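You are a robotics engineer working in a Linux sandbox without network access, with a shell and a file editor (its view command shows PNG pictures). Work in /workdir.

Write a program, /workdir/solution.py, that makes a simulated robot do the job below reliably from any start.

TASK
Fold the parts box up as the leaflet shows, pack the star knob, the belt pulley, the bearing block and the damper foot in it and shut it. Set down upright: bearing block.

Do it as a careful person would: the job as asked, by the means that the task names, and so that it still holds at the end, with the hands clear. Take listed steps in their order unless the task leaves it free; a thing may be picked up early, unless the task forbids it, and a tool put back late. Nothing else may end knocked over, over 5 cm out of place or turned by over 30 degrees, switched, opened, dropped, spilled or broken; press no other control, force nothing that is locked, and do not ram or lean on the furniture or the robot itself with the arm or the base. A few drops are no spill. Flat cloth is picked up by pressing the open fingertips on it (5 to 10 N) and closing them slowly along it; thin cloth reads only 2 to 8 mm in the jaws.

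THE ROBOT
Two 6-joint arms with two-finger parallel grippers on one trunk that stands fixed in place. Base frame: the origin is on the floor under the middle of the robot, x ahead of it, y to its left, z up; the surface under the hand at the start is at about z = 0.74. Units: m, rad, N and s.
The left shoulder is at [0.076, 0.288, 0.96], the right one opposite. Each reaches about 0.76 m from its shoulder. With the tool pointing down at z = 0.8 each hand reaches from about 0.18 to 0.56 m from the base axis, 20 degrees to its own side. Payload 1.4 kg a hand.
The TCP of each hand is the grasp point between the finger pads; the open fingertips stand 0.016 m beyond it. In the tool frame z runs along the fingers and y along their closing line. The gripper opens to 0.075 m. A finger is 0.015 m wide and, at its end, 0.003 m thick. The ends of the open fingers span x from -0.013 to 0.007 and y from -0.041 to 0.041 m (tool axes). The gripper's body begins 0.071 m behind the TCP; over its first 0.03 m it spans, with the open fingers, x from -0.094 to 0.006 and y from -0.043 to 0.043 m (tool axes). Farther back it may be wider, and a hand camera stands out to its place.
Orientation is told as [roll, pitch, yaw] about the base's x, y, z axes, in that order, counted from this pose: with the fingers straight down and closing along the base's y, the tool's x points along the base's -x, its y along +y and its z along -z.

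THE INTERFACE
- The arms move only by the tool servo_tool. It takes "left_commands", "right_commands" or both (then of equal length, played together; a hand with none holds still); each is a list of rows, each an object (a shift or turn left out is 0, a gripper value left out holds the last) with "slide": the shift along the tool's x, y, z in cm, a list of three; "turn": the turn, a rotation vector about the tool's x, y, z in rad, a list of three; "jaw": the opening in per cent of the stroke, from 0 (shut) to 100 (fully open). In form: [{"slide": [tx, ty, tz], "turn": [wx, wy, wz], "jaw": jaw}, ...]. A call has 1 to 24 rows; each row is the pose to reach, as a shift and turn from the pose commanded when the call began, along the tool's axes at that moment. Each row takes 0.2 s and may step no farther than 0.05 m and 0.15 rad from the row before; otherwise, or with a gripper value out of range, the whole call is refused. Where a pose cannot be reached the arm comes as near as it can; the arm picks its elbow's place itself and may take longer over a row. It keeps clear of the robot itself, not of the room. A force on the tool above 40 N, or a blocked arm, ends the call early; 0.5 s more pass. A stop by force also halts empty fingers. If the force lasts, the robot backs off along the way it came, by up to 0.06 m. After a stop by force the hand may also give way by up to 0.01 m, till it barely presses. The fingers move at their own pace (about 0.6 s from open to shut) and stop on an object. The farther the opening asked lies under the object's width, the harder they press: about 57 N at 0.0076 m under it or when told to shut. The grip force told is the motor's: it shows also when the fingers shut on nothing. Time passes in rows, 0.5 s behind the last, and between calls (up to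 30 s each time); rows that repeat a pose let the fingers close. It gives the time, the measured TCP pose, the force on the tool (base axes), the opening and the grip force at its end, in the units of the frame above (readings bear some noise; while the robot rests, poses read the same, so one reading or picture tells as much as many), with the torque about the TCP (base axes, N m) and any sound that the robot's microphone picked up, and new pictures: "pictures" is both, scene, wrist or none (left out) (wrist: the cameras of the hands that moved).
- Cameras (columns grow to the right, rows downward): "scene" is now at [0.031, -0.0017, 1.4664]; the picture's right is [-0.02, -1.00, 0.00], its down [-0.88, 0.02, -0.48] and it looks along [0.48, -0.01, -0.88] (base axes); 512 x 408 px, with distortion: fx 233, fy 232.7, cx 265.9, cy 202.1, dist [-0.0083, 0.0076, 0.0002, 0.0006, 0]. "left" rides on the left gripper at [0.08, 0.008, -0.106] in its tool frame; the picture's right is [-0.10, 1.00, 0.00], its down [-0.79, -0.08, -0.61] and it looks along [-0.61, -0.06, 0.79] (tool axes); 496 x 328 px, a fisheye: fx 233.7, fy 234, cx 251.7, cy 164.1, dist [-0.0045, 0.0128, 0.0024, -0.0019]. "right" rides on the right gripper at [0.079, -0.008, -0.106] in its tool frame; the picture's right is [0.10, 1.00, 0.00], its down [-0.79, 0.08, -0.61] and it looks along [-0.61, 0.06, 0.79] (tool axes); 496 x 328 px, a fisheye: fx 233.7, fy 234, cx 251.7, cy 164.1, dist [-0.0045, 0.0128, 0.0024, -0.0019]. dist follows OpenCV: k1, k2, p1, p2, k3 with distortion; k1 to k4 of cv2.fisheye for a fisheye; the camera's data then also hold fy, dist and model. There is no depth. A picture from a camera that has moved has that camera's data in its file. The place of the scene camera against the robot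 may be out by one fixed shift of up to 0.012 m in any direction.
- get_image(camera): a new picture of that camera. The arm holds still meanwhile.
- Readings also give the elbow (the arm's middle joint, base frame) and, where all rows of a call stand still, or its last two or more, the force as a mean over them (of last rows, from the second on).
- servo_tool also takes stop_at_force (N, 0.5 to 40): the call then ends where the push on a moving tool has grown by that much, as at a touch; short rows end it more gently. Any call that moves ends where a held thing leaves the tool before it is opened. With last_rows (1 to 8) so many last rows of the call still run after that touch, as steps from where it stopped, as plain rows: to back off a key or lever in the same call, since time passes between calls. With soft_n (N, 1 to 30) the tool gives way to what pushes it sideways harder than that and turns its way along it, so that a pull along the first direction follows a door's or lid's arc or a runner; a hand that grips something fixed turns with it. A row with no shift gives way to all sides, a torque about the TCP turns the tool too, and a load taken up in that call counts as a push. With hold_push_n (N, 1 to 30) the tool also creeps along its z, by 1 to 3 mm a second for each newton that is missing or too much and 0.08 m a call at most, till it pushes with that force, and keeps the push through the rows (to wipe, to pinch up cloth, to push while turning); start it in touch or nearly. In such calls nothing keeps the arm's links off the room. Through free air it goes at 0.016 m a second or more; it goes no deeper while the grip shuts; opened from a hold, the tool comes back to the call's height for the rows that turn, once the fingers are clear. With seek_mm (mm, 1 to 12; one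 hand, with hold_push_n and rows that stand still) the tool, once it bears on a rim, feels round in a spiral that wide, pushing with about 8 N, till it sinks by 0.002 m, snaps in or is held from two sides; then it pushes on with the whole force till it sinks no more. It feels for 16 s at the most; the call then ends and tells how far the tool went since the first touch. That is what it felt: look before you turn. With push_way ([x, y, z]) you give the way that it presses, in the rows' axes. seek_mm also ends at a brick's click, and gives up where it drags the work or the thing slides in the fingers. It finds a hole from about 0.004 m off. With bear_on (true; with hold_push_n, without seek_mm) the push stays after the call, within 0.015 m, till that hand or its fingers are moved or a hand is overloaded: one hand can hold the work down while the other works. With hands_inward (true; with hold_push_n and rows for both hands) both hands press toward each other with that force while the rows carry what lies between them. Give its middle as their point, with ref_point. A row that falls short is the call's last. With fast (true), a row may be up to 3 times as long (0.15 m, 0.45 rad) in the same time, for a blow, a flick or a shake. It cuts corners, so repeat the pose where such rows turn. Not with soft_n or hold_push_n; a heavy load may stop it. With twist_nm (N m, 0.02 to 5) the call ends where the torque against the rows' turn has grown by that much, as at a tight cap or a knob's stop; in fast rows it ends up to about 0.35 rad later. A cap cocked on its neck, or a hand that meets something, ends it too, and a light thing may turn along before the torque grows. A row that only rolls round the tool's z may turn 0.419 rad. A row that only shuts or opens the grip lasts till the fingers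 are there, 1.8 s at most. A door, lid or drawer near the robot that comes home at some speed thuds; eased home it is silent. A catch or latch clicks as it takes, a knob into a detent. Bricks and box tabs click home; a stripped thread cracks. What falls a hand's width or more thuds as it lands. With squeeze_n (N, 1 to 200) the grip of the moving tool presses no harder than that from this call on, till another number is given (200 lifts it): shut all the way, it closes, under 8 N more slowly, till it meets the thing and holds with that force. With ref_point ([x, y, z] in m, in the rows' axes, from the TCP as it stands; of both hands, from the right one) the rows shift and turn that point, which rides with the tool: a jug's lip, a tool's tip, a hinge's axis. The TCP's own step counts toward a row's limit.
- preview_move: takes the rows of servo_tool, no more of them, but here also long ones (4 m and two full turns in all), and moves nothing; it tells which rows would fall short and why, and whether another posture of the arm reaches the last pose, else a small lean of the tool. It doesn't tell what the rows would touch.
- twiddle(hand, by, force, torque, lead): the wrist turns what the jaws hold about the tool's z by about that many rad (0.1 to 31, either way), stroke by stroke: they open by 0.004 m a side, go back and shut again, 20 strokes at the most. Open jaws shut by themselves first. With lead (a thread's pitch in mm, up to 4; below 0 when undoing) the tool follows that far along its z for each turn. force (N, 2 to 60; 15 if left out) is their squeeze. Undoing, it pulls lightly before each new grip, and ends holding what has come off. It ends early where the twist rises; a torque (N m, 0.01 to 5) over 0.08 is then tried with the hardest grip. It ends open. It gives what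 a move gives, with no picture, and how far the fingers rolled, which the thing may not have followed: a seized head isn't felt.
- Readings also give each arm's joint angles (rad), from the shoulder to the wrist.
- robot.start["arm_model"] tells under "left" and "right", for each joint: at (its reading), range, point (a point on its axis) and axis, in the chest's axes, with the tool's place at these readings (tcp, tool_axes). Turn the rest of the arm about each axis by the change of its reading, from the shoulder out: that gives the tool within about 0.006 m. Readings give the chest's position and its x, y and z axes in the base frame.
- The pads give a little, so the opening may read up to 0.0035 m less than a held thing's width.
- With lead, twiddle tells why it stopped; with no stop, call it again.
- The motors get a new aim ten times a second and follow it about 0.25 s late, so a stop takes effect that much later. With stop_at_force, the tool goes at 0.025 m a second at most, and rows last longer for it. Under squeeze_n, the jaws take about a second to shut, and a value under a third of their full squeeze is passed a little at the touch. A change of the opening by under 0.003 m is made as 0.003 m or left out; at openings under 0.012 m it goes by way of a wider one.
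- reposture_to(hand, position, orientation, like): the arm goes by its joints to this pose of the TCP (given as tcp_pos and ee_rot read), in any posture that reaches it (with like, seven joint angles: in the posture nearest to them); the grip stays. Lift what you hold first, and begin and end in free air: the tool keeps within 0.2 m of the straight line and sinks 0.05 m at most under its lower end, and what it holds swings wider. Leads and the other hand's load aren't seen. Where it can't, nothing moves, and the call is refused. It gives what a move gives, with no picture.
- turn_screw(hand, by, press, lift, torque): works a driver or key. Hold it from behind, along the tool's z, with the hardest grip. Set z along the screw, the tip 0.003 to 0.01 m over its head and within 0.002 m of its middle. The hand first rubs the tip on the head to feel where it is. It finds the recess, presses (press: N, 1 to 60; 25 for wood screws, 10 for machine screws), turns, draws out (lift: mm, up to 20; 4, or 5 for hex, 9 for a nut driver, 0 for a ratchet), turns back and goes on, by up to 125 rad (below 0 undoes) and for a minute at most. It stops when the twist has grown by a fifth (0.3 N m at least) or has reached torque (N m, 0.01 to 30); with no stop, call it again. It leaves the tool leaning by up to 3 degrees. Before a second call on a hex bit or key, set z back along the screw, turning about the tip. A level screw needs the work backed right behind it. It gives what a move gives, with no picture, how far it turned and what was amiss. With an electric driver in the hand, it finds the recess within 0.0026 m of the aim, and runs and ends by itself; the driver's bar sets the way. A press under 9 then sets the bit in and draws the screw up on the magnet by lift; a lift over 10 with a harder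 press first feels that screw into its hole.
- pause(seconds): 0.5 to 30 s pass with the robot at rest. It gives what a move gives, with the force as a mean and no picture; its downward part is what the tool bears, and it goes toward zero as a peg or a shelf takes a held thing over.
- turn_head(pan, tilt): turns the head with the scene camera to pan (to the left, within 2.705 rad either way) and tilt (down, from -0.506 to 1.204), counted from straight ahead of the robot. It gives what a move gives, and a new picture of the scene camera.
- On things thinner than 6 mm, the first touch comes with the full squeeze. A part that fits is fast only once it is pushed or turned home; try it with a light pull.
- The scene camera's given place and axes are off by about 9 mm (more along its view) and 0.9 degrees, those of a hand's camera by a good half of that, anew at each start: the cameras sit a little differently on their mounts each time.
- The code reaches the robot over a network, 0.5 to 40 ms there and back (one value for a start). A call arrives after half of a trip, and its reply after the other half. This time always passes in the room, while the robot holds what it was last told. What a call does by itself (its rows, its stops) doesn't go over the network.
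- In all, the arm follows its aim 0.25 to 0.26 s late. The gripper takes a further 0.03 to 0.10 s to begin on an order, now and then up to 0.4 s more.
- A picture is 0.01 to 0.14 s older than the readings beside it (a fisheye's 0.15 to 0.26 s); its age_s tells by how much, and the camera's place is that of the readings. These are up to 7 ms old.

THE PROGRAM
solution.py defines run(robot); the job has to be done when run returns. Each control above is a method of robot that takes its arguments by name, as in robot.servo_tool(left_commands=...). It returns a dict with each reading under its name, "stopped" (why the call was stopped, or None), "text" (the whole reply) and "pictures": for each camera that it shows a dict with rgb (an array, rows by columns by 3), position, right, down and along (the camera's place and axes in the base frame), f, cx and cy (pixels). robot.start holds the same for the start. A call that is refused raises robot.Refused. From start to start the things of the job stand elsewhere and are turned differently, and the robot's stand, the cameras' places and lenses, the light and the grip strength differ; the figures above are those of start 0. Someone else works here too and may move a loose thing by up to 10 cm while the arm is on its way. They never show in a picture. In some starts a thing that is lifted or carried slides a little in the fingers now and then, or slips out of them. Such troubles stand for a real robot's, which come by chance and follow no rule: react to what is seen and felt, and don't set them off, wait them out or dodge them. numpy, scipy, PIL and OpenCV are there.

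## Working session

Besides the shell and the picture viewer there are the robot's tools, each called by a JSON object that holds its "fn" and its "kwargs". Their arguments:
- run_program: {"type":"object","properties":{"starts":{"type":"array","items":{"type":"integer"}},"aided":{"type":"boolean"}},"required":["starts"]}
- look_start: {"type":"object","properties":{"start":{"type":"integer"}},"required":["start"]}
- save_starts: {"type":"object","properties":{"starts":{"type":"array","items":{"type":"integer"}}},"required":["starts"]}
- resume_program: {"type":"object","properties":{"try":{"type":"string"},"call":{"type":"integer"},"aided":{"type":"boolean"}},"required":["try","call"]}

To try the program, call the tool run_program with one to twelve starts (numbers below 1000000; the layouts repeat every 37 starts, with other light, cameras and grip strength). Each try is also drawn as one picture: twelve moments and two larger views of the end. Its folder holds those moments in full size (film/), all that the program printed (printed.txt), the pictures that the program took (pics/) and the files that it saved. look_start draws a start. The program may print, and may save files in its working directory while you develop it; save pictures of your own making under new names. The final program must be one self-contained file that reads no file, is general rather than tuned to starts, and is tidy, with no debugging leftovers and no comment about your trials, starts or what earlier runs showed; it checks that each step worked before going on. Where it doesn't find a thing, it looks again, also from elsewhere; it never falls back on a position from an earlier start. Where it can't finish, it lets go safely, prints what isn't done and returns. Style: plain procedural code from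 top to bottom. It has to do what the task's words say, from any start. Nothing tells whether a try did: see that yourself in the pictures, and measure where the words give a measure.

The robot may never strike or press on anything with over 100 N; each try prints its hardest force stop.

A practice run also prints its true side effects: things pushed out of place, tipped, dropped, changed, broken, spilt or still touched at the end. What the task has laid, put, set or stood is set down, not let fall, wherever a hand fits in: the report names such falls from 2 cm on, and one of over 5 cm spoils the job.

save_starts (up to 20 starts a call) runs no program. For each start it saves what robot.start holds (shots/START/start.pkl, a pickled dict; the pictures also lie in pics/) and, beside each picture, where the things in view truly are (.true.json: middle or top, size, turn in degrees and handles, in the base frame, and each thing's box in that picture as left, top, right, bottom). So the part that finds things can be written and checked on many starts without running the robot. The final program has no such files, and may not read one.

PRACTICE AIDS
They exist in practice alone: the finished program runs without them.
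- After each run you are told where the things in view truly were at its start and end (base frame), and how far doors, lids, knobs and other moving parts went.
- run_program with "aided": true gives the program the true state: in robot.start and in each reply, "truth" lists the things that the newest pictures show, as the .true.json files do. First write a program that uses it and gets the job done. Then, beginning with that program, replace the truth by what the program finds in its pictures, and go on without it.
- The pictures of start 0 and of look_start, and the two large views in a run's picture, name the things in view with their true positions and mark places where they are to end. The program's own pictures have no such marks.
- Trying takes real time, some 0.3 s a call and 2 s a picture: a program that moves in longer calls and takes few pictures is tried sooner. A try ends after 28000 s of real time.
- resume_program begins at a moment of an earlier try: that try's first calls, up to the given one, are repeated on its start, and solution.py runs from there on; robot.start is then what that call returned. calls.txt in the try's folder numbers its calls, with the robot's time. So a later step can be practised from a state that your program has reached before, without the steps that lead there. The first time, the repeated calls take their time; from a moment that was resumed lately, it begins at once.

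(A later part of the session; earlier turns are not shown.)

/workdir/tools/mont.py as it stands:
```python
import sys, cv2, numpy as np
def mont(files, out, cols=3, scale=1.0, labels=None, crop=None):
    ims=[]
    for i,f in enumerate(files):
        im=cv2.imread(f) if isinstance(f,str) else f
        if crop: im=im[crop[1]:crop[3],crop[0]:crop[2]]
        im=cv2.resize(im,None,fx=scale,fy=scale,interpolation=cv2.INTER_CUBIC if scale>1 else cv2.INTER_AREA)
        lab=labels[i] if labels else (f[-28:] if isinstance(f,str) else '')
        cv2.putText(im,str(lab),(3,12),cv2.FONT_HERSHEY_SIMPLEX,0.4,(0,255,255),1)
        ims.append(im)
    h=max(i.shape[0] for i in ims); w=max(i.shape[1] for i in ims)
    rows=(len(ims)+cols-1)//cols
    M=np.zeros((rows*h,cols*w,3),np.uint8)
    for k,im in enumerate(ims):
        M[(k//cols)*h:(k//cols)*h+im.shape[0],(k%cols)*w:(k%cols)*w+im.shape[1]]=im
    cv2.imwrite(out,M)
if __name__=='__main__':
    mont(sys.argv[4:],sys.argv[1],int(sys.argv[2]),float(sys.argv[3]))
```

```bash
cd /workdir; ls -R runs/004_start0; cut -c1-700 runs/004_start0/printed.txt; cat runs/004_start0/calls.txt | cut -c1-200
```

```text
runs/004_start0:
calls.txt
film
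film.png
pics
printed.txt
solution.py

runs/004_start0/film:
00_0s.png
01_0s.png
02_4s.png
03_4s.png
04_4s.png
05_9s.png
06_9s.png
07_10s.png
08_10s.png
09_10s.png
10_10s.png
11_10s.png

runs/004_start0/pics:
000_left.json
000_left.png
000_right.json
000_right.png
000_scene.json
000_scene.png
003_scene.json
003_scene.png
005_left.json
005_left.png
007_left.json
007_left.png
009_left.json
009_left.png
011_left.json
011_left.png
013_left.json
013_left.png
016_left.json
016_left.png
020_left.json
020_left.png
020_scene.json
020_scene.png
['Refused', '__class__', '__copy__', '__deepcopy__', '__delattr__', '__dict__', '__dir__', '__doc__', '__eq__', '__firstlineno__', '__format__', '__ge__', '__getattr__', '__getattribute__', '__getstate__', '__gt__', '__hash__', '__init__', '__init_subclass__', '__le__', '__lt__', '__module__', '__ne__', '__new__', '__reduce__', '__reduce_ex__', '__repr__', '__setattr__', '__sizeof__', '__static_attributes__', '__str__', '__subclasshook__', '__weakref__', '_answer', '_n', 'start']
[{"name": "parts box", "centre": [0.47, 0.082, 0.741], "size": [0.173, 0.143, 0.003], "yaw": -119.0, "tilt": 0, "foot_top_z": [0.74, 0.743]}, {"name": "star knob", "centre": [0.35, -0.131, 0.756], "size": [0.044, 0.04, 0.024], "yaw": -101.0, "tilt": 0, "foot_top_z": [0.744, 0.768]}, {"name": "parts 
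clock: 1.4
left_tcp_pos: [0.2514, 0.4216, 0.9794]
left_ee_rot: [0.007, -0.003, 0.005]
left_wrist_force: [2.5, 0.8, 1.0]
left_wrist_torque: [0.06, -0.03, 0.03]
left_finger_gap: 0.0749
left_grasp_force: 0.0
left_joint angles: [-0.475, -0.033, 0.0, 1.859, 1.309, 1.576, -0.469]
left_elbow: [0.07, 0.305, 1.224]
right_tcp_pos: [0.2885, -0.1674, 1.0128]
right_ee_rot: [0.007, -0.002, 0.005]
right_wrist_force: [0.7, -0.2, -0.4]
right_wrist_torque: [-0.01, -0.01, -0.02]
right_finger_gap: 0.0749
right_grasp_force: 0.2
right_joint angles: [0.45, 0.12, 0.0, 1.566, 1.45, 1.566, 0.445]
right_elbow: [0.107, -0.277, 1.2221]
chest position: [0.0001, 0.0001, 0.9599]
chest axes: [[1.0, 0.0001, 0.0], [-0.0001, 1.0, 0.0], [0.0, 0.0, 1.0]]
head pan, tilt: [-0.023, 1.07]
{'stopped': None, 'clock': 1.4, 'left_tcp_pos': [0.2514, 0.4216, 0.9794], 'left_ee_rot': [0.007, -0.003, 0.005], 'left_wrist_force': [2.5, 0.8, 1.0], 'left_wrist_torque': [0.06, -0.03, 0.03], 'left_finger_gap': 0.0749, 'left_grasp_force': 0.0, 'left_joint angles': [-0.475, -0.033, 0.0, 1.859, 1.309, 1.576, -0.469], 'left_elbow': [0.07, 0.305, 1.224], 'right_tcp_pos': [0.2885, -0.1674, 1.0128], 'right_ee_rot': [0.007, -0.002, 0.005], 'right_wrist_force': [0.7, -0.2, -0.4], 'right_wrist_torque': [-0.01, -0.01, -0.02], 'right_finger_gap': 0.0749, 'right_grasp_force': 0.2, 'right_joint angles': [0.45, 0.12, 0.0, 1.566, 1.45, 1.566, 0.445], 'right_elbow': [0.107, -0.277, 1.2221], 'chest position'
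clock: 4.0
left_tcp_pos: [0.2499, 0.4209, 0.9798]
left_ee_rot: [0.002, 0.002, 0.005]
left_wrist_force: [1.9, 1.1, 0.0]
left_wrist_torque: [0.02, 0.0, 0.01]
left_finger_gap: 0.0749
left_grasp_force: 0.0
left_joint angles: [-0.476, -0.033, 0.0, 1.859, 1.316, 1.574, -0.471]
left_elbow: [0.07, 0.305, 1.224]
right_tcp_pos: [0.1989, -0.4207, 0.9801]
right_ee_rot: [-0.002, 0.005, -0.004]
right_wrist_force: [1.0, -1.0, 0.3]
right_wrist_torque: [0.0, 0.05, 0.0]
right_finger_gap: 0.0749
right_grasp_force: 0.1
right_joint angles: [-0.581, -0.199, 0.0, 2.005, 1.339, 1.574, -0.576]
right_elbow: [0.033, -0.282, 1.219]
chest position: [0.0001, 0.0001, 0.9599]
chest axes: [[1.0, 0.0, 0.0], [0.0, 1.0, 0.0], [0.0, 0.0, 1.0]]
head pan, tilt: [0.3, 0.901]
[0.5, 0.33, 0.92] [0, -0.5, 0] [0.4985, 0.3316, 0.9207] [0.005, -0.501, -0.007] [-3.7, -0.6, -1.0] 5.0
[0.56, 0.3, 0.92] [0, -0.5, 0] [0.5604, 0.2997, 0.9206] [-0.002, -0.506, -0.003] [-4.0, 0.2, 0.2] 6.0
[0.56, 0.38, 0.92] [0, -0.5, 0] [0.5608, 0.3797, 0.9209] [0.004, -0.506, 0.005] [-5.3, -0.6, -1.3] 6.8
[0.56, 0.38, 0.86] [0, -0.5, 0] [0.5598, 0.3812, 0.8624] [0.003, -0.503, 0.007] [0.8, 0.4, 0.9] 7.7
[0.56, 0.3, 0.86] [0, -0.5, 0] [0.5593, 0.3003, 0.8585] [-0.002, -0.496, -0.002] [4.2, 0.8, -0.1] 8.5
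[0.5, 0.33, 0.92] [0, -0.3, 0] [0.5001, 0.3303, 0.9175] [0.004, -0.3, 0.007] [0.1, -0.5, -1.2] 9.4
refused it found no way there; nothing moved
refused it found no way there; nothing moved
refused it found no way there; nothing moved
taken
clock: 10.3
left_tcp_pos: [0.4884, 0.3303, 0.9561]
left_ee_rot: [0.005, -0.3, 0.007]
left_wrist_force: [-0.9, -0.3, -2.3]
left_wrist_torque: [0.02, -0.02, 0.0]
left_finger_gap: 0.0749
left_grasp_force: 0.0
left_joint angles: [-0.07, 0.506, 0.0, 1.274, 1.061, 1.557, -0.059]
left_elbow: [0.2081, 0.31, 1.1909]
right_tcp_pos: [0.1991, -0.4206, 0.9801]
right_ee_rot: [0.0, 0.003, -0.004]
right_wrist_force: [-0.3, 0.6, 1.5]
right_wrist_torque: [0.02, 0.0, 0.01]
right_finger_gap: 0.0749
right_grasp_force: 0.1
right_joint angles: [-0.581, -0.199, 0.0, 2.005, 1.339, 1.573, -0.578]
right_elbow: [0.033, -0.282, 1.219]
left joints allow a turn about the tool's z of: [1.92, -2.094]
chest position: [0.0001, 0.0001, 0.9599]
chest axes: [[1.0, 0.0, 0.0], [0.0, 1.0, 0.0], [0.0, 0.0, 1.0]]
head pan, tilt: [0.3, 0.901]
{'stopped': None, 'clock': 10.3, 'left_tcp_pos': [0.4884, 0.3303, 0.9561], 'left_ee_rot': [0.005, -0.3, 0.007], 'left_wrist_force': [-0.9, -0.3, -2.3], 'left_wrist_torque': [0.02, -0.02, 0.0], 'left_finger_gap': 0.0749, 'left_grasp_force': 0.0, 'left_joint angles': [-0.07, 0.506, 0.0, 1.274, 1.061, 1.557, -0.059], 'left_elbow': [0.2081, 0.31, 1.1909], 'right_tcp_pos': [0.1991, -0.4206, 0.9801], 'right_ee_rot': [0.0, 0.003, -0.004], 'right_wrist_force': [-0.3, 0.6, 1.5], 'right_wrist_torque': [0.02, 0.0, 0.01], 'right_finger_gap': 0.0749, 'right_grasp_force': 0.1, 'right_joint angles': [-0.581, -0.199, 0.0, 2.005, 1.339, 1.573, -0.578], 'right_elbow': [0.033, -0.282, 1.219], "left joints allo
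{'stopped': None, 'text': 'left hand would fall short: row 1, 2 (row 1: joint 4 at its end (1 is at the shoulder); short by 0.433 m and 0.0 rad; another posture of the arm reaches the last pose)', 'left hand would fall short': 'row 1, 2 (row 1: joint 4 at its end (1 is at the shoulder); short by 0.433 m and 0.0 rad; another posture of the arm reaches the last pose)', 'truth': [{'name': 'parts box', 'centre': [0.47, 0.082, 0.741], 'size': [0.173, 0.143, 0.003], 'yaw': -119.0, 'tilt': 0, 'foot_top_z': [0.74, 0.743]}, {'name': 'star knob', 'centre': [0.35, -0.131, 0.756], 'size': [0.044, 0.04, 0.024], 'yaw': -101.0, 'tilt': 0, 'foot_top_z': [0.744, 0.768]}, {'name': 'parts box inside', 'top': [
1 1.4 s reposture_to
2 2.8 s reposture_to
3 4.0 s turn_head
4 5.0 s reposture_to
5 5.0 s get_image
6 6.0 s reposture_to
7 6.0 s get_image
8 6.8 s reposture_to
9 6.8 s get_image
10 7.7 s reposture_to
11 7.7 s get_image
12 8.5 s reposture_to
13 8.5 s get_image
14 9.4 s reposture_to
15 9.4 s get_image
16 10.3 s servo_tool
17 10.3 s preview_move
```

View /workdir/runs/004_start0/film.png

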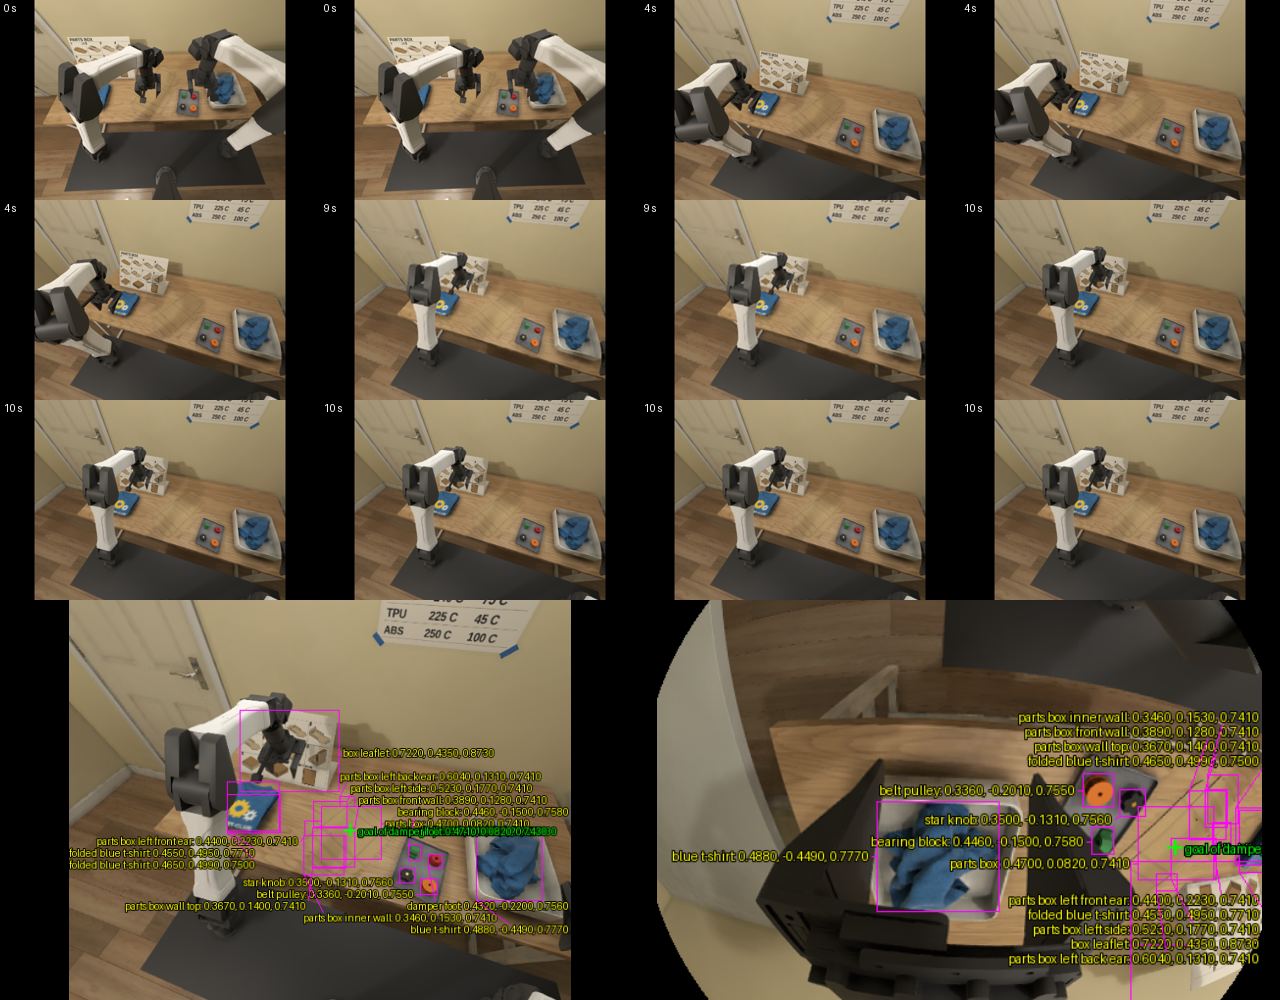

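```bash
cd /workdir; python3 - <<'EOF'
import sys; sys.path.insert(0,'tools')
from mont import *
fs=['005','007','009','011','013','016']
mont([cv2.imread(f'runs/004_start0/pics/{f}_left.png')[::-1,::-1].copy() for f in fs],'v/a.png',2,1.7,labels=fs)
EOF
```

```text
(no output)
```

View /workdir/v/a.png

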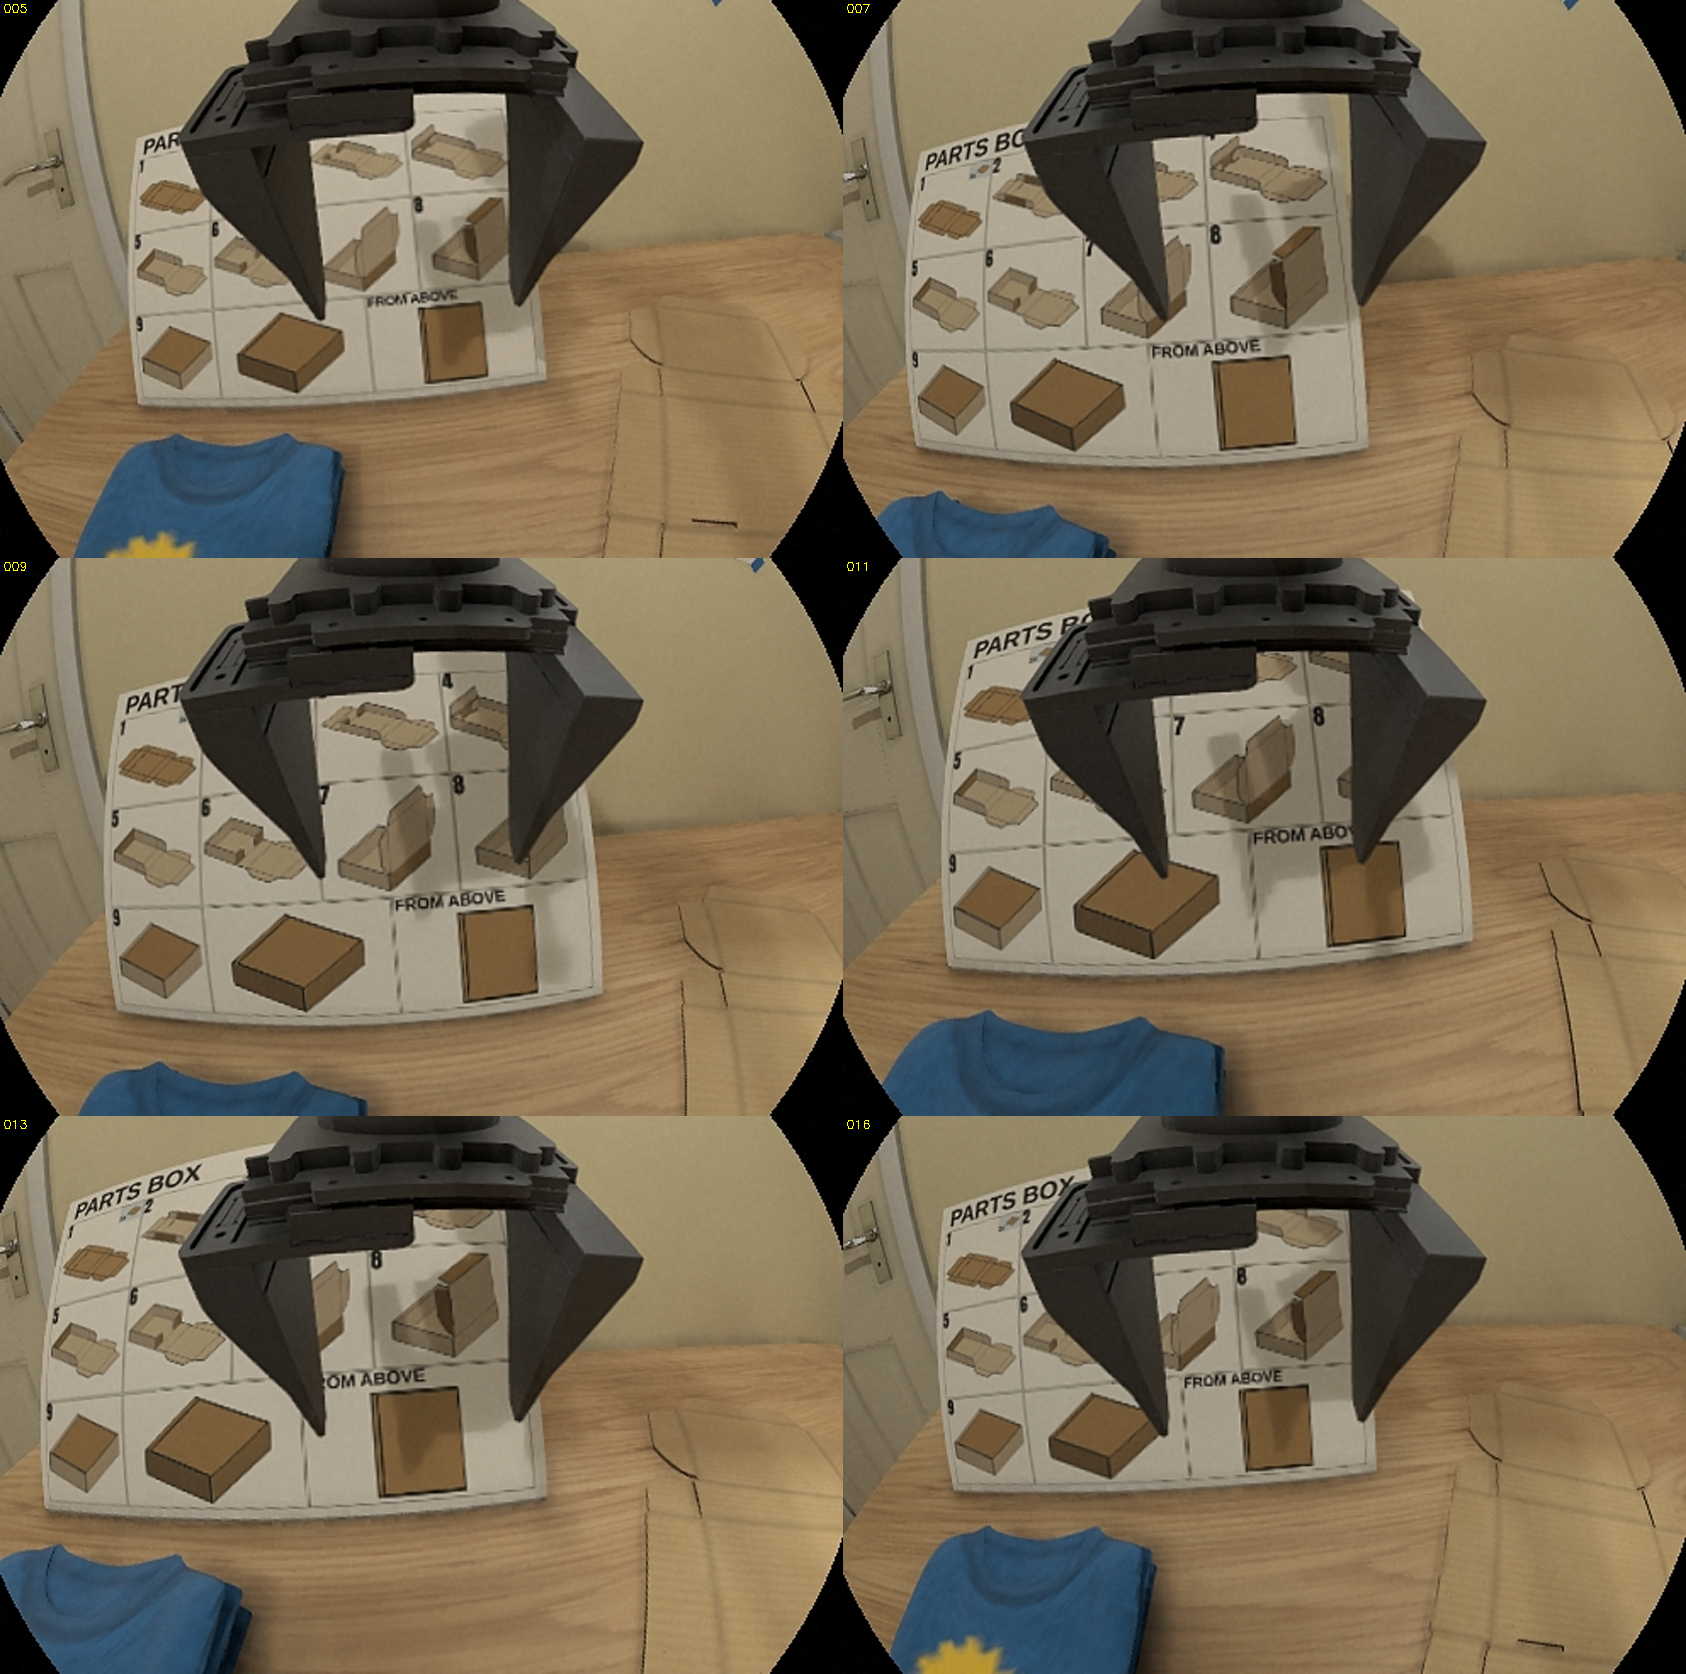

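```bash
cd /workdir; python3 - <<'EOF'
import pickle, numpy as np
from scipy.spatial.transform import Rotation as Rot
np.set_printoptions(precision=4,suppress=True)
for s in (0,1,5):
  d=pickle.load(open(f'shots/{s}/start.pkl','rb'))
  for h in ('left','right'):
    m=d['arm_model'][h]
    # move to zero config
    P=np.array(m['point']);A=np.array(m['axis']);q=np.array(m['at']);tcp=np.array(m['tcp']);T=np.array(m['tool_axes']).T
    for i in range(7):
        if i==2: continue
        R=Rot.from_rotvec(A[i]/np.linalg.norm(A[i])*(-q[i])).as_matrix()
        for j in range(i+1,7):
            P[j]=P[i]+R@(P[j]-P[i]);A[j]=R@A[j]
        tcp=P[i]+R@(tcp-P[i]);T=R@T
    print(h);print(np.hstack([P,A]));print(tcp);print(T)
EOF
```

```text
left
[[ 0.06    0.3    -0.0409  0.      0.     -1.    ]
 [ 0.08    0.3    -0.      0.0001  1.      0.    ]
 [ 0.08    0.3    -0.      0.      0.      0.    ]
 [ 0.08    0.2999  0.264   0.0001  1.     -0.    ]
 [ 0.02    0.3001  0.509   0.0001  1.     -0.    ]
 [-0.0195  0.3001  0.583  -1.      0.0002 -0.    ]
 [ 0.02    0.2647  0.583   0.0002  1.     -0.0001]]
[0.064  0.1337 0.583 ]
[[ 1.     -0.     -0.0002]
 [-0.0002  0.     -1.    ]
 [ 0.      1.      0.0001]]
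right
[[ 0.06   -0.3    -0.0409  0.      0.      1.    ]
 [ 0.08   -0.3     0.      0.0001  1.      0.    ]
 [ 0.08   -0.3     0.      0.      0.      0.    ]
 [ 0.08   -0.2999  0.264   0.0001  1.      0.    ]
 [ 0.02   -0.3     0.5091  0.0001  1.      0.    ]
 [-0.0195 -0.3     0.583   0.9999 -0.0002  0.0001]
 [ 0.02   -0.2646  0.583   0.0002  1.      0.    ]]
[ 0.064  -0.1336  0.5831]
[[ 1.      0.0002  0.0002]
 [-0.0002  0.      1.    ]
 [ 0.0002 -1.      0.    ]]
left
[[ 0.06    0.3    -0.0409  0.      0.     -1.    ]
 [ 0.08    0.2999  0.      0.0001  1.      0.    ]
 [ 0.08    0.2999  0.      0.      0.      0.    ]
 [ 0.08    0.3     0.264   0.0001  1.      0.    ]
 [ 0.02    0.3     0.509   0.0001  1.     -0.    ]
 [-0.0196  0.3     0.583  -1.      0.0001 -0.0002]
 [ 0.02    0.2647  0.583   0.0001  1.     -0.    ]]
[0.064  0.1337 0.5831]
[[ 1.     -0.0002 -0.0001]
 [-0.0001  0.     -1.    ]
 [ 0.0001  1.      0.    ]]
right
[[ 0.06   -0.3    -0.0409  0.      0.      1.    ]
 [ 0.08   -0.3     0.     -0.      1.      0.    ]
 [ 0.08   -0.3     0.      0.      0.      0.    ]
 [ 0.0801 -0.3     0.264  -0.      1.      0.    ]
 [ 0.02   -0.3     0.5089 -0.      1.      0.    ]
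 [-0.0196 -0.3     0.5829  1.      0.      0.0001]
 [ 0.0199 -0.2647  0.5829 -0.0001  1.     -0.    ]]
[ 0.0639 -0.1337  0.5829]
[[ 1.      0.0001 -0.0001]
 [ 0.     -0.      1.    ]
 [ 0.0001 -1.     -0.    ]]
left
[[ 0.06    0.3    -0.0409  0.      0.     -1.    ]
 [ 0.08    0.3    -0.     -0.      1.      0.    ]
 [ 0.08    0.3    -0.      0.      0.      0.    ]
 [ 0.08    0.3     0.264  -0.      1.      0.    ]
 [ 0.02    0.3     0.509  -0.      1.      0.    ]
 [-0.0195  0.3     0.583  -1.     -0.     -0.0002]
 [ 0.02    0.2647  0.583  -0.0001  1.      0.    ]]
[0.064  0.1337 0.583 ]
[[ 1.     -0.0003  0.0001]
 [ 0.0001 -0.     -1.    ]
 [ 0.0002  1.     -0.    ]]
right
[[ 0.06   -0.3    -0.0409  0.      0.      1.    ]
 [ 0.08   -0.3     0.      0.0001  1.      0.    ]
 [ 0.08   -0.3     0.      0.      0.      0.    ]
 [ 0.08   -0.3     0.264   0.0001  1.     -0.    ]
 [ 0.02   -0.3     0.509   0.0001  1.     -0.    ]
 [-0.0196 -0.3     0.5831  1.     -0.0001 -0.0001]
 [ 0.02   -0.2647  0.583   0.0001  1.     -0.0001]]
[ 0.064  -0.1337  0.5831]
[[ 1.     -0.      0.0001]
 [-0.0001 -0.0001  1.    ]
 [ 0.     -1.     -0.0001]]
```

```bash
cd /workdir; cat > tools/kin.py <<'EOF'
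import numpy as np
from scipy.spatial.transform import Rotation as Rot
R0=np.diag([-1.,1,-1])
def rot(rpy): return Rot.from_euler('xyz',rpy).as_matrix()@R0
def rpy(R): return Rot.from_matrix(R@R0).as_euler('xyz')
def rv(v): return Rot.from_rotvec(v).as_matrix()
SIDE={'left':1.,'right':-1.}
LIM=np.array([[-2.583,3.019],[-1.535,2.059],[0.035,3.054],[-1.535,1.535],[0.035,3.106],[-2.059,2.059]])
def fk(hand,q):
    s=SIDE[hand]
    P=np.array([[.06,.3*s,.96],[.08,.3*s,.96],[.08,.3*s,1.224],[.02,.3*s,1.469],[.02,.3*s,1.543],[.02,.3*s,1.543]])
    A=np.array([[0,0,-s],[0,1,0],[0,1,0],[0,1,0],[-s,0,0],[0,1,0.]])
    t=np.array([.064,s*.1337,1.543]); T=np.array([[1,0,0],[0,0,-s],[0,s,0.]])
    for i in range(6):
        R=rv(A[i]*q[i])
        for j in range(i+1,6):
            P[j]=P[i]+R@(P[j]-P[i]);A[j]=R@A[j]
        t=P[i]+R@(t-P[i]);T=R@T
    return t,T,P
def ik(hand,p,R):
    """joint angles and margin (rad, <0 unreachable)"""
    s=SIDE[hand]
    w=np.asarray(p)-R@np.array([.044,0,.1663])-np.array([.06,.3*s,.96])
    az=np.arctan2(w[1],w[0]); r=np.hypot(w[0],w[1])-.02
    c,n=np.cos(az),np.sin(az)
    L=np.array([[c,n,0],[-n,c,0],[0,0,1]])@R
    z=L[:,2]
    q5=np.arccos(np.clip(-s*z[1],-1,1))
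    ph=np.arctan2(z[0],z[2])%(2*np.pi)
    a=r-.074*np.sin(ph); b=w[2]-.074*np.cos(ph)
    l1,l2,off=.264,np.hypot(.245,.06),np.arctan2(.06,.245)
    d=np.hypot(a,b)
    ce=(d*d-l1*l1-l2*l2)/(2*l1*l2)
    e=np.arccos(np.clip(ce,-1,1))
    q2=np.arctan2(a,b)-np.arctan2(l2*np.sin(e),l1+l2*np.cos(e))
    q3=e+off; q4=ph-q2-q3
    x0=np.array([np.cos(ph),0,-np.sin(ph)])
    q6=s*np.arctan2(L[:,1]@x0,L[:,0]@x0)
    q=np.array([-s*az,q2,q3,q4,q5,q6])
    m=min((q-LIM[:,0]).min(),(LIM[:,1]-q).min(),(l1+l2-d)*10)
    return q,m
if __name__=='__main__':
    print(fk('left',[0.625, 0.422, 1.417, 1.297, 1.576, 0.62])[0])
    for h in SIDE:
        for k in range(3):
            q=np.array([.3,.4,1.4,1.0,1.3,.5])+np.random.randn(6)*.3
            t,T,_=fk(h,q); print(q.round(3),ik(h,t,T)[0].round(3))
EOF
python3 tools/kin.py
```

```text
[0.32598416 0.07763916 0.95314237]
[ 0.544 -0.244  1.533  1.07   1.629  0.23 ] [ 0.544 -0.244  1.533  1.07   1.629  0.23 ]
[0.194 0.531 1.186 0.986 1.218 0.644] [0.194 0.531 1.186 0.986 1.218 0.644]
[0.267 1.161 1.553 0.623 1.34  0.7  ] [0.267 1.161 1.553 0.623 1.34  0.7  ]
[0.231 0.375 1.221 0.633 1.772 0.382] [0.231 0.375 1.221 0.633 1.772 0.382]
[0.41  0.453 1.453 1.152 0.741 0.133] [0.41  0.453 1.453 1.152 0.741 0.133]
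[-0.064 -0.198  1.047  0.995  0.741  0.683] [-0.064 -0.198  1.047  0.995  0.741  0.683]
```

```bash
cd /workdir; cat > solution.py <<'EOF'
import numpy as np, json
def run(robot):
    r=robot.reposture_to(hand='left',position=[0.5,0.35,0.98],orientation=[0,-0.6,0])
    for z,ys in ((0.98,(0.28,0.38,0.48,0.58)),(0.9,(0.58,0.48,0.38,0.28))):
      for y in ys:
        p=[0.626+(z-0.74)*0.34-0.045,y,z]; o=[0,-0.7,0]
        try:
            r=robot.reposture_to(hand='left',position=p,orientation=o)
            print(p,o,r['left_tcp_pos'],r['left_ee_rot'],r['left_wrist_force'],r['clock'])
            robot.pause(seconds=0.5)
            r=robot.get_image(camera='left')
        except robot.Refused as e: print('refused',e)
    r=robot.reposture_to(hand='left',position=[0.45,0.3,0.95],orientation=[0,-0.3,0])
    # blank from above
    c=np.array([0.47,0.082]); u=np.array([np.cos(np.radians(-29)),np.sin(np.radians(-29))]); v=np.array([-u[1],u[0]])
    r=robot.reposture_to(hand='right',position=[0.2,-0.42,0.98],orientation=[0,0,0])
    for a,b,z,pt in [(-0.05,0,0.88,0),(-0.1,0.05,0.8,0),(-0.05,0.08,0.8,0),(0.05,0.08,0.8,0),(0.15,0.08,0.8,-0.3),(0.22,0.08,0.8,-0.5),(0.27,0.08,0.8,-0.7),(0.2,0.0,0.85,-0.5),(0.1,0,0.88,-0.3)]:
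        p=[*(c+a*u+b*v),z];o=[0,pt,-0.5]
        try:
            r=robot.reposture_to(hand='left',position=p,orientation=o)
            print(p,o,r['left_tcp_pos'],r['left_ee_rot'],r['left_wrist_force'],r['clock'])
            robot.pause(seconds=0.5)
            r=robot.get_image(camera='left')
        except robot.Refused as e: print('refused',e)
    for t in r['truth']: print(t)
EOF
```

```text
(no output)
```

{"fn": "run_program", "kwargs": {"starts": [0], "aided": true}}

```text
start 0: the program ran to its end; ended at 18 s after 34 calls; force stops 0; side effects: none; picture: runs/005_start0/film.png
truly, at the start (base frame, m): parts box middle [0.47, 0.082, 0.741], turned -119.0 degrees; star knob middle [0.35, -0.131, 0.756], turned -101.0 degrees; parts box inside top [0.471, 0.082, 0.743], turned -119.0 degrees; belt pulley middle [0.336, -0.201, 0.755], turned -101.0 degrees; bearing block middle [0.446, -0.15, 0.758], turned -11.0 degrees; damper foot middle [0.432, -0.22, 0.756], turned -101.0 degrees; parts box right front ear middle [0.334, 0.035, 0.741], turned to -0.0 degrees (shut 90.0, open 0.0); parts box wall top middle [0.367, 0.14, 0.741], turned to -0.0 degrees (shut 90.0, open 0.0); parts box inner wall middle [0.346, 0.153, 0.741], turned to 0.0 degrees (shut 90.0, open 0.0); parts box front wall middle [0.389, 0.128, 0.741], turned to -0.0 degrees (shut 90.0, open 0.0); parts box right side middle [0.417, -0.012, 0.741], turned to 0.0 degrees (shut 90.0, open 0.0); parts box left front ear middle [0.44, 0.223, 0.741], turned to -0.0 degrees (shut 90.0, open 0.0); order tray middle [0.392, -0.176, 0.747], turned -101.0 degrees; parts box right back ear middle [0.498, -0.057, 0.741], turned to 0.0 degrees (shut 90.0, open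 0.0); parts box left side middle [0.523, 0.177, 0.741], turned to 0.0 degrees (shut 90.0, open 0.0); parts box back wall middle [0.551, 0.037, 0.741], turned to -0.0 degrees (shut 90.0, open 0.0)
truly, at the end (base frame, m): parts box middle [0.47, 0.082, 0.741], turned -119.0 degrees; star knob middle [0.35, -0.131, 0.756], turned -101.0 degrees; parts box inside top [0.471, 0.082, 0.743], turned -119.0 degrees; belt pulley middle [0.336, -0.201, 0.755], turned -101.0 degrees; bearing block middle [0.446, -0.15, 0.758], turned -11.0 degrees; damper foot middle [0.432, -0.22, 0.756], turned -101.0 degrees; parts box left front ear middle [0.44, 0.223, 0.741], turned to -0.0 degrees (shut 90.0, open 0.0); parts box left side middle [0.523, 0.177, 0.741], turned to 0.0 degrees (shut 90.0, open 0.0); parts box front wall middle [0.389, 0.128, 0.741], turned to -0.0 degrees (shut 90.0, open 0.0); parts box wall top middle [0.367, 0.14, 0.741], turned to -0.0 degrees (shut 90.0, open 0.0); parts box inner wall middle [0.346, 0.153, 0.741], turned to 0.0 degrees (shut 90.0, open 0.0); parts box left back ear middle [0.604, 0.131, 0.741], turned to 0.0 degrees (shut 90.0, open 0.0); parts box back wall middle [0.551, 0.037, 0.741], turned to -0.0 degrees (shut 90.0, open 0.0); parts box right front ear middle [0.334, 0.035, 0.741], turned to -0.0 degrees (shut 90.0, open 0.0); parts box right side middle [0.417, -0.012, 0.741], turned to 0.0 degrees (shut 90.0, open 0.0); parts box left lid wing middle [0.678, 0.078, 0.741], turned to 0.0 degrees (shut 90.0, open 0.0)
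truly, parts that move: parts box right front ear turns from 90 (shut) to 0 (open) degrees: -0 at the start, -0 to -0 on the way, -0 at the end; parts box wall top turns from 90 (shut) to 0 (open) degrees: -0 at the start, -0 to -0 on the way, -0 at the end; parts box inner wall turns from 90 (shut) to 0 (open) degrees: 0 at the start, 0 to 0 on the way, 0 at the end; parts box front wall turns from 90 (shut) to 0 (open) degrees: -0 at the start, -0 to -0 on the way, -0 at the end; parts box right side turns from 90 (shut) to 0 (open) degrees: 0 at the start, 0 to 0 on the way, 0 at the end; parts box left front ear turns from 90 (shut) to 0 (open) degrees: -0 at the start, -0 to -0 on the way, -0 at the end; parts box right back ear turns from 90 (shut) to 0 (open) degrees: 0 at the start, 0 to 0 on the way, 0 at the end; parts box left side turns from 90 (shut) to 0 (open) degrees: 0 at the start, 0 to 0 on the way, 0 at the end
, 0.082, 0.743], 'size': [0.146, 0.106], 'yaw': -119.0}
{'name': 'belt pulley', 'centre': [0.336, -0.201, 0.755], 'size': [0.044, 0.044, 0.022], 'yaw': -101.0, 'tilt': 0, 'foot_top_z': [0.744, 0.766]}
{'name': 'bearing block', 'centre': [0.446, -0.15, 0.758], 'size': [0.05, 0.026, 0.028], 'yaw': -11.0, 'tilt': 0, 'foot_top_z': [0.744, 0.772]}
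{'name': 'damper foot', 'centre': [0.432, -0.22, 0.756], 'size': [0.042, 0.042, 0.024], 'yaw': -101.0, 'tilt': 0, 'foot_top_z': [0.744, 0.768]}
{'name': 'parts box left front ear', 'centre': [0.44, 0.223, 0.741], 'handles': [[0.417, 0.226, 0.741]], 'moves': 'turns', 'axis': [0.49, 0.87, 0.0], 'pivot': [0.464, 0.211, 0.741], 'now': -0.0, 'shut_open': [90.0, 0.0]}
{'name': 'parts box left side', 'centre': [0.523, 0.177, 0.741], 'moves': 'turns', 'axis': [0.87, -0.49, 0.0], 'pivot': [0.512, 0.158, 0.741], 'now': 0.0, 'shut_open': [90.0, 0.0]}
{'name': 'parts box front wall', 'centre': [0.389, 0.128, 0.741], 'moves': 'turns', 'axis': [0.49, 0.87, 0.0], 'pivot': [0.408, 0.118, 0.741], 'now': -0.0, 'shut_open': [90.0, 0.0]}
{'name': 'parts box wall top', 'centre': [0.367, 0.14, 0.741], 'moves': 'turns', 'axis': [0.49, 0.87, 0.0], 'pivot': [0.37, 0.139, 0.741], 'now': -0.0, 'shut_open': [90.0, 0.0]}
{'name': 'parts box inner wall', 'centre': [0.346, 0.153, 0.741], 'handles': [[0.334, 0.159, 0.741]], 'moves': 'turns', 'axis': [0.49, 0.87, 0.0], 'pivot': [0.364, 0.142, 0.741], 'now': 0.0, 'shut_open': [90.0, 0.0]}
{'name': 'parts box left back ear', 'centre': [0.604, 0.131, 0.741], 'handles': [[0.615, 0.115, 0.741]], 'moves': 'turns', 'axis': [-0.49, -0.87, 0.0], 'pivot': [0.583, 0.144, 0.741], 'now': 0.0, 'shut_open': [90.0, 0.0]}
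{'name': 'parts box back wall', 'centre': [0.551, 0.037, 0.741], 'moves': 'turns', 'axis': [-0.49, -0.87, 0.0], 'pivot': [0.532, 0.047, 0.741], 'now': -0.0, 'shut_open': [90.0, 0.0]}
{'name': 'parts box right front ear', 'centre': [0.334, 0.035, 0.741], 'handles': [[0.318, 0.049, 0.741]], 'moves': 'turns', 'axis': [0.49, 0.87, 0.0], 'pivot': [0.357, 0.021, 0.741], 'now': -0.0, 'shut_open': [90.0, 0.0]}
{'name': 'parts box right side', 'centre': [0.417, -0.012, 0.741], 'moves': 'turns', 'axis': [-0.87, 0.49, 0.0], 'pivot': [0.428, 0.007, 0.741], 'now': 0.0, 'shut_open': [90.0, 0.0]}
{'name': 'parts box left lid wing', 'centre': [0.678, 0.078, 0.741], 'handles': [[0.692, 0.082, 0.741]], 'moves': 'turns', 'axis': [0.87, -0.49, 0.0], 'pivot': [0.668, 0.065, 0.741], 'now': 0.0, 'shut_open': [90.0, 0.0]}
```

```bash
cd /workdir; head -18 runs/005_start0/printed.txt | cut -c1-150; python3 - <<'EOF'
import sys,glob; sys.path.insert(0,'tools')
from mont import *
fs=sorted(glob.glob('runs/005_start0/pics/*_left.png'))[1:]
print(fs)
mont([cv2.imread(f)[::-1,::-1].copy() for f in fs[:6]],'v/a.png',2,2.0,labels=[f[-12:] for f in fs])
EOF
```

```text
[0.6626, 0.28, 0.98] [0, -0.7, 0] [0.6615, 0.2792, 0.9785] [-0.003, -0.698, -0.003] [1.8, -0.7, -0.4] 2.8
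refused it found no way there; nothing moved
refused it found no way there; nothing moved
refused it found no way there; nothing moved
refused it found no way there; nothing moved
[0.6354, 0.48, 0.9] [0, -0.7, 0] [0.6352, 0.4787, 0.8977] [-0.007, -0.689, 0.01] [6.0, 3.0, -0.3] 4.9
[0.6354, 0.38, 0.9] [0, -0.7, 0] [0.6352, 0.3799, 0.8981] [-0.005, -0.691, 0.0] [5.9, 0.1, 0.3] 6.8
[0.6354, 0.28, 0.9] [0, -0.7, 0] [0.6343, 0.2807, 0.8978] [-0.004, -0.69, 0.0] [6.4, 0.6, 0.2] 8.7
[np.float64(0.4262690146430302), np.float64(0.10624048101231685), 0.88] [0, 0, -0.5] [0.4271, 0.1057, 0.8806] [-0.002, -0.003, -0.496] [-4.6, 2.2, -0.
[np.float64(0.40677851029837725), np.float64(0.1742119473816035), 0.8] [0, 0, -0.5] [0.4065, 0.173, 0.7991] [-0.002, 0.004, -0.496] [3.6, -1.1, -0.2] 
[np.float64(0.46505378426273714), np.float64(0.17621005758346853), 0.8] [0, 0, -0.5] [0.4647, 0.1751, 0.8011] [0.002, -0.003, -0.496] [-4.0, 1.0, -0.6
refused it found no way there; nothing moved
refused it found no way there; nothing moved
refused it found no way there; nothing moved
refused it found no way there; nothing moved
refused it found no way there; nothing moved
refused it found no way there; nothing moved
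{'name': 'parts box', 'centre': [0.47, 0.082, 0.741], 'size': [0.173, 0.143, 0.003], 'yaw': -119.0, 'tilt': 0, 'foot_top_z': [0.74, 0.743]}
['runs/005_start0/pics/004_left.png', 'runs/005_start0/pics/012_left.png', 'runs/005_start0/pics/015_left.png', 'runs/005_start0/pics/018_left.png', 'runs/005_start0/pics/024_left.png', 'runs/005_start0/pics/027_left.png', 'runs/005_start0/pics/031_left.png']
```

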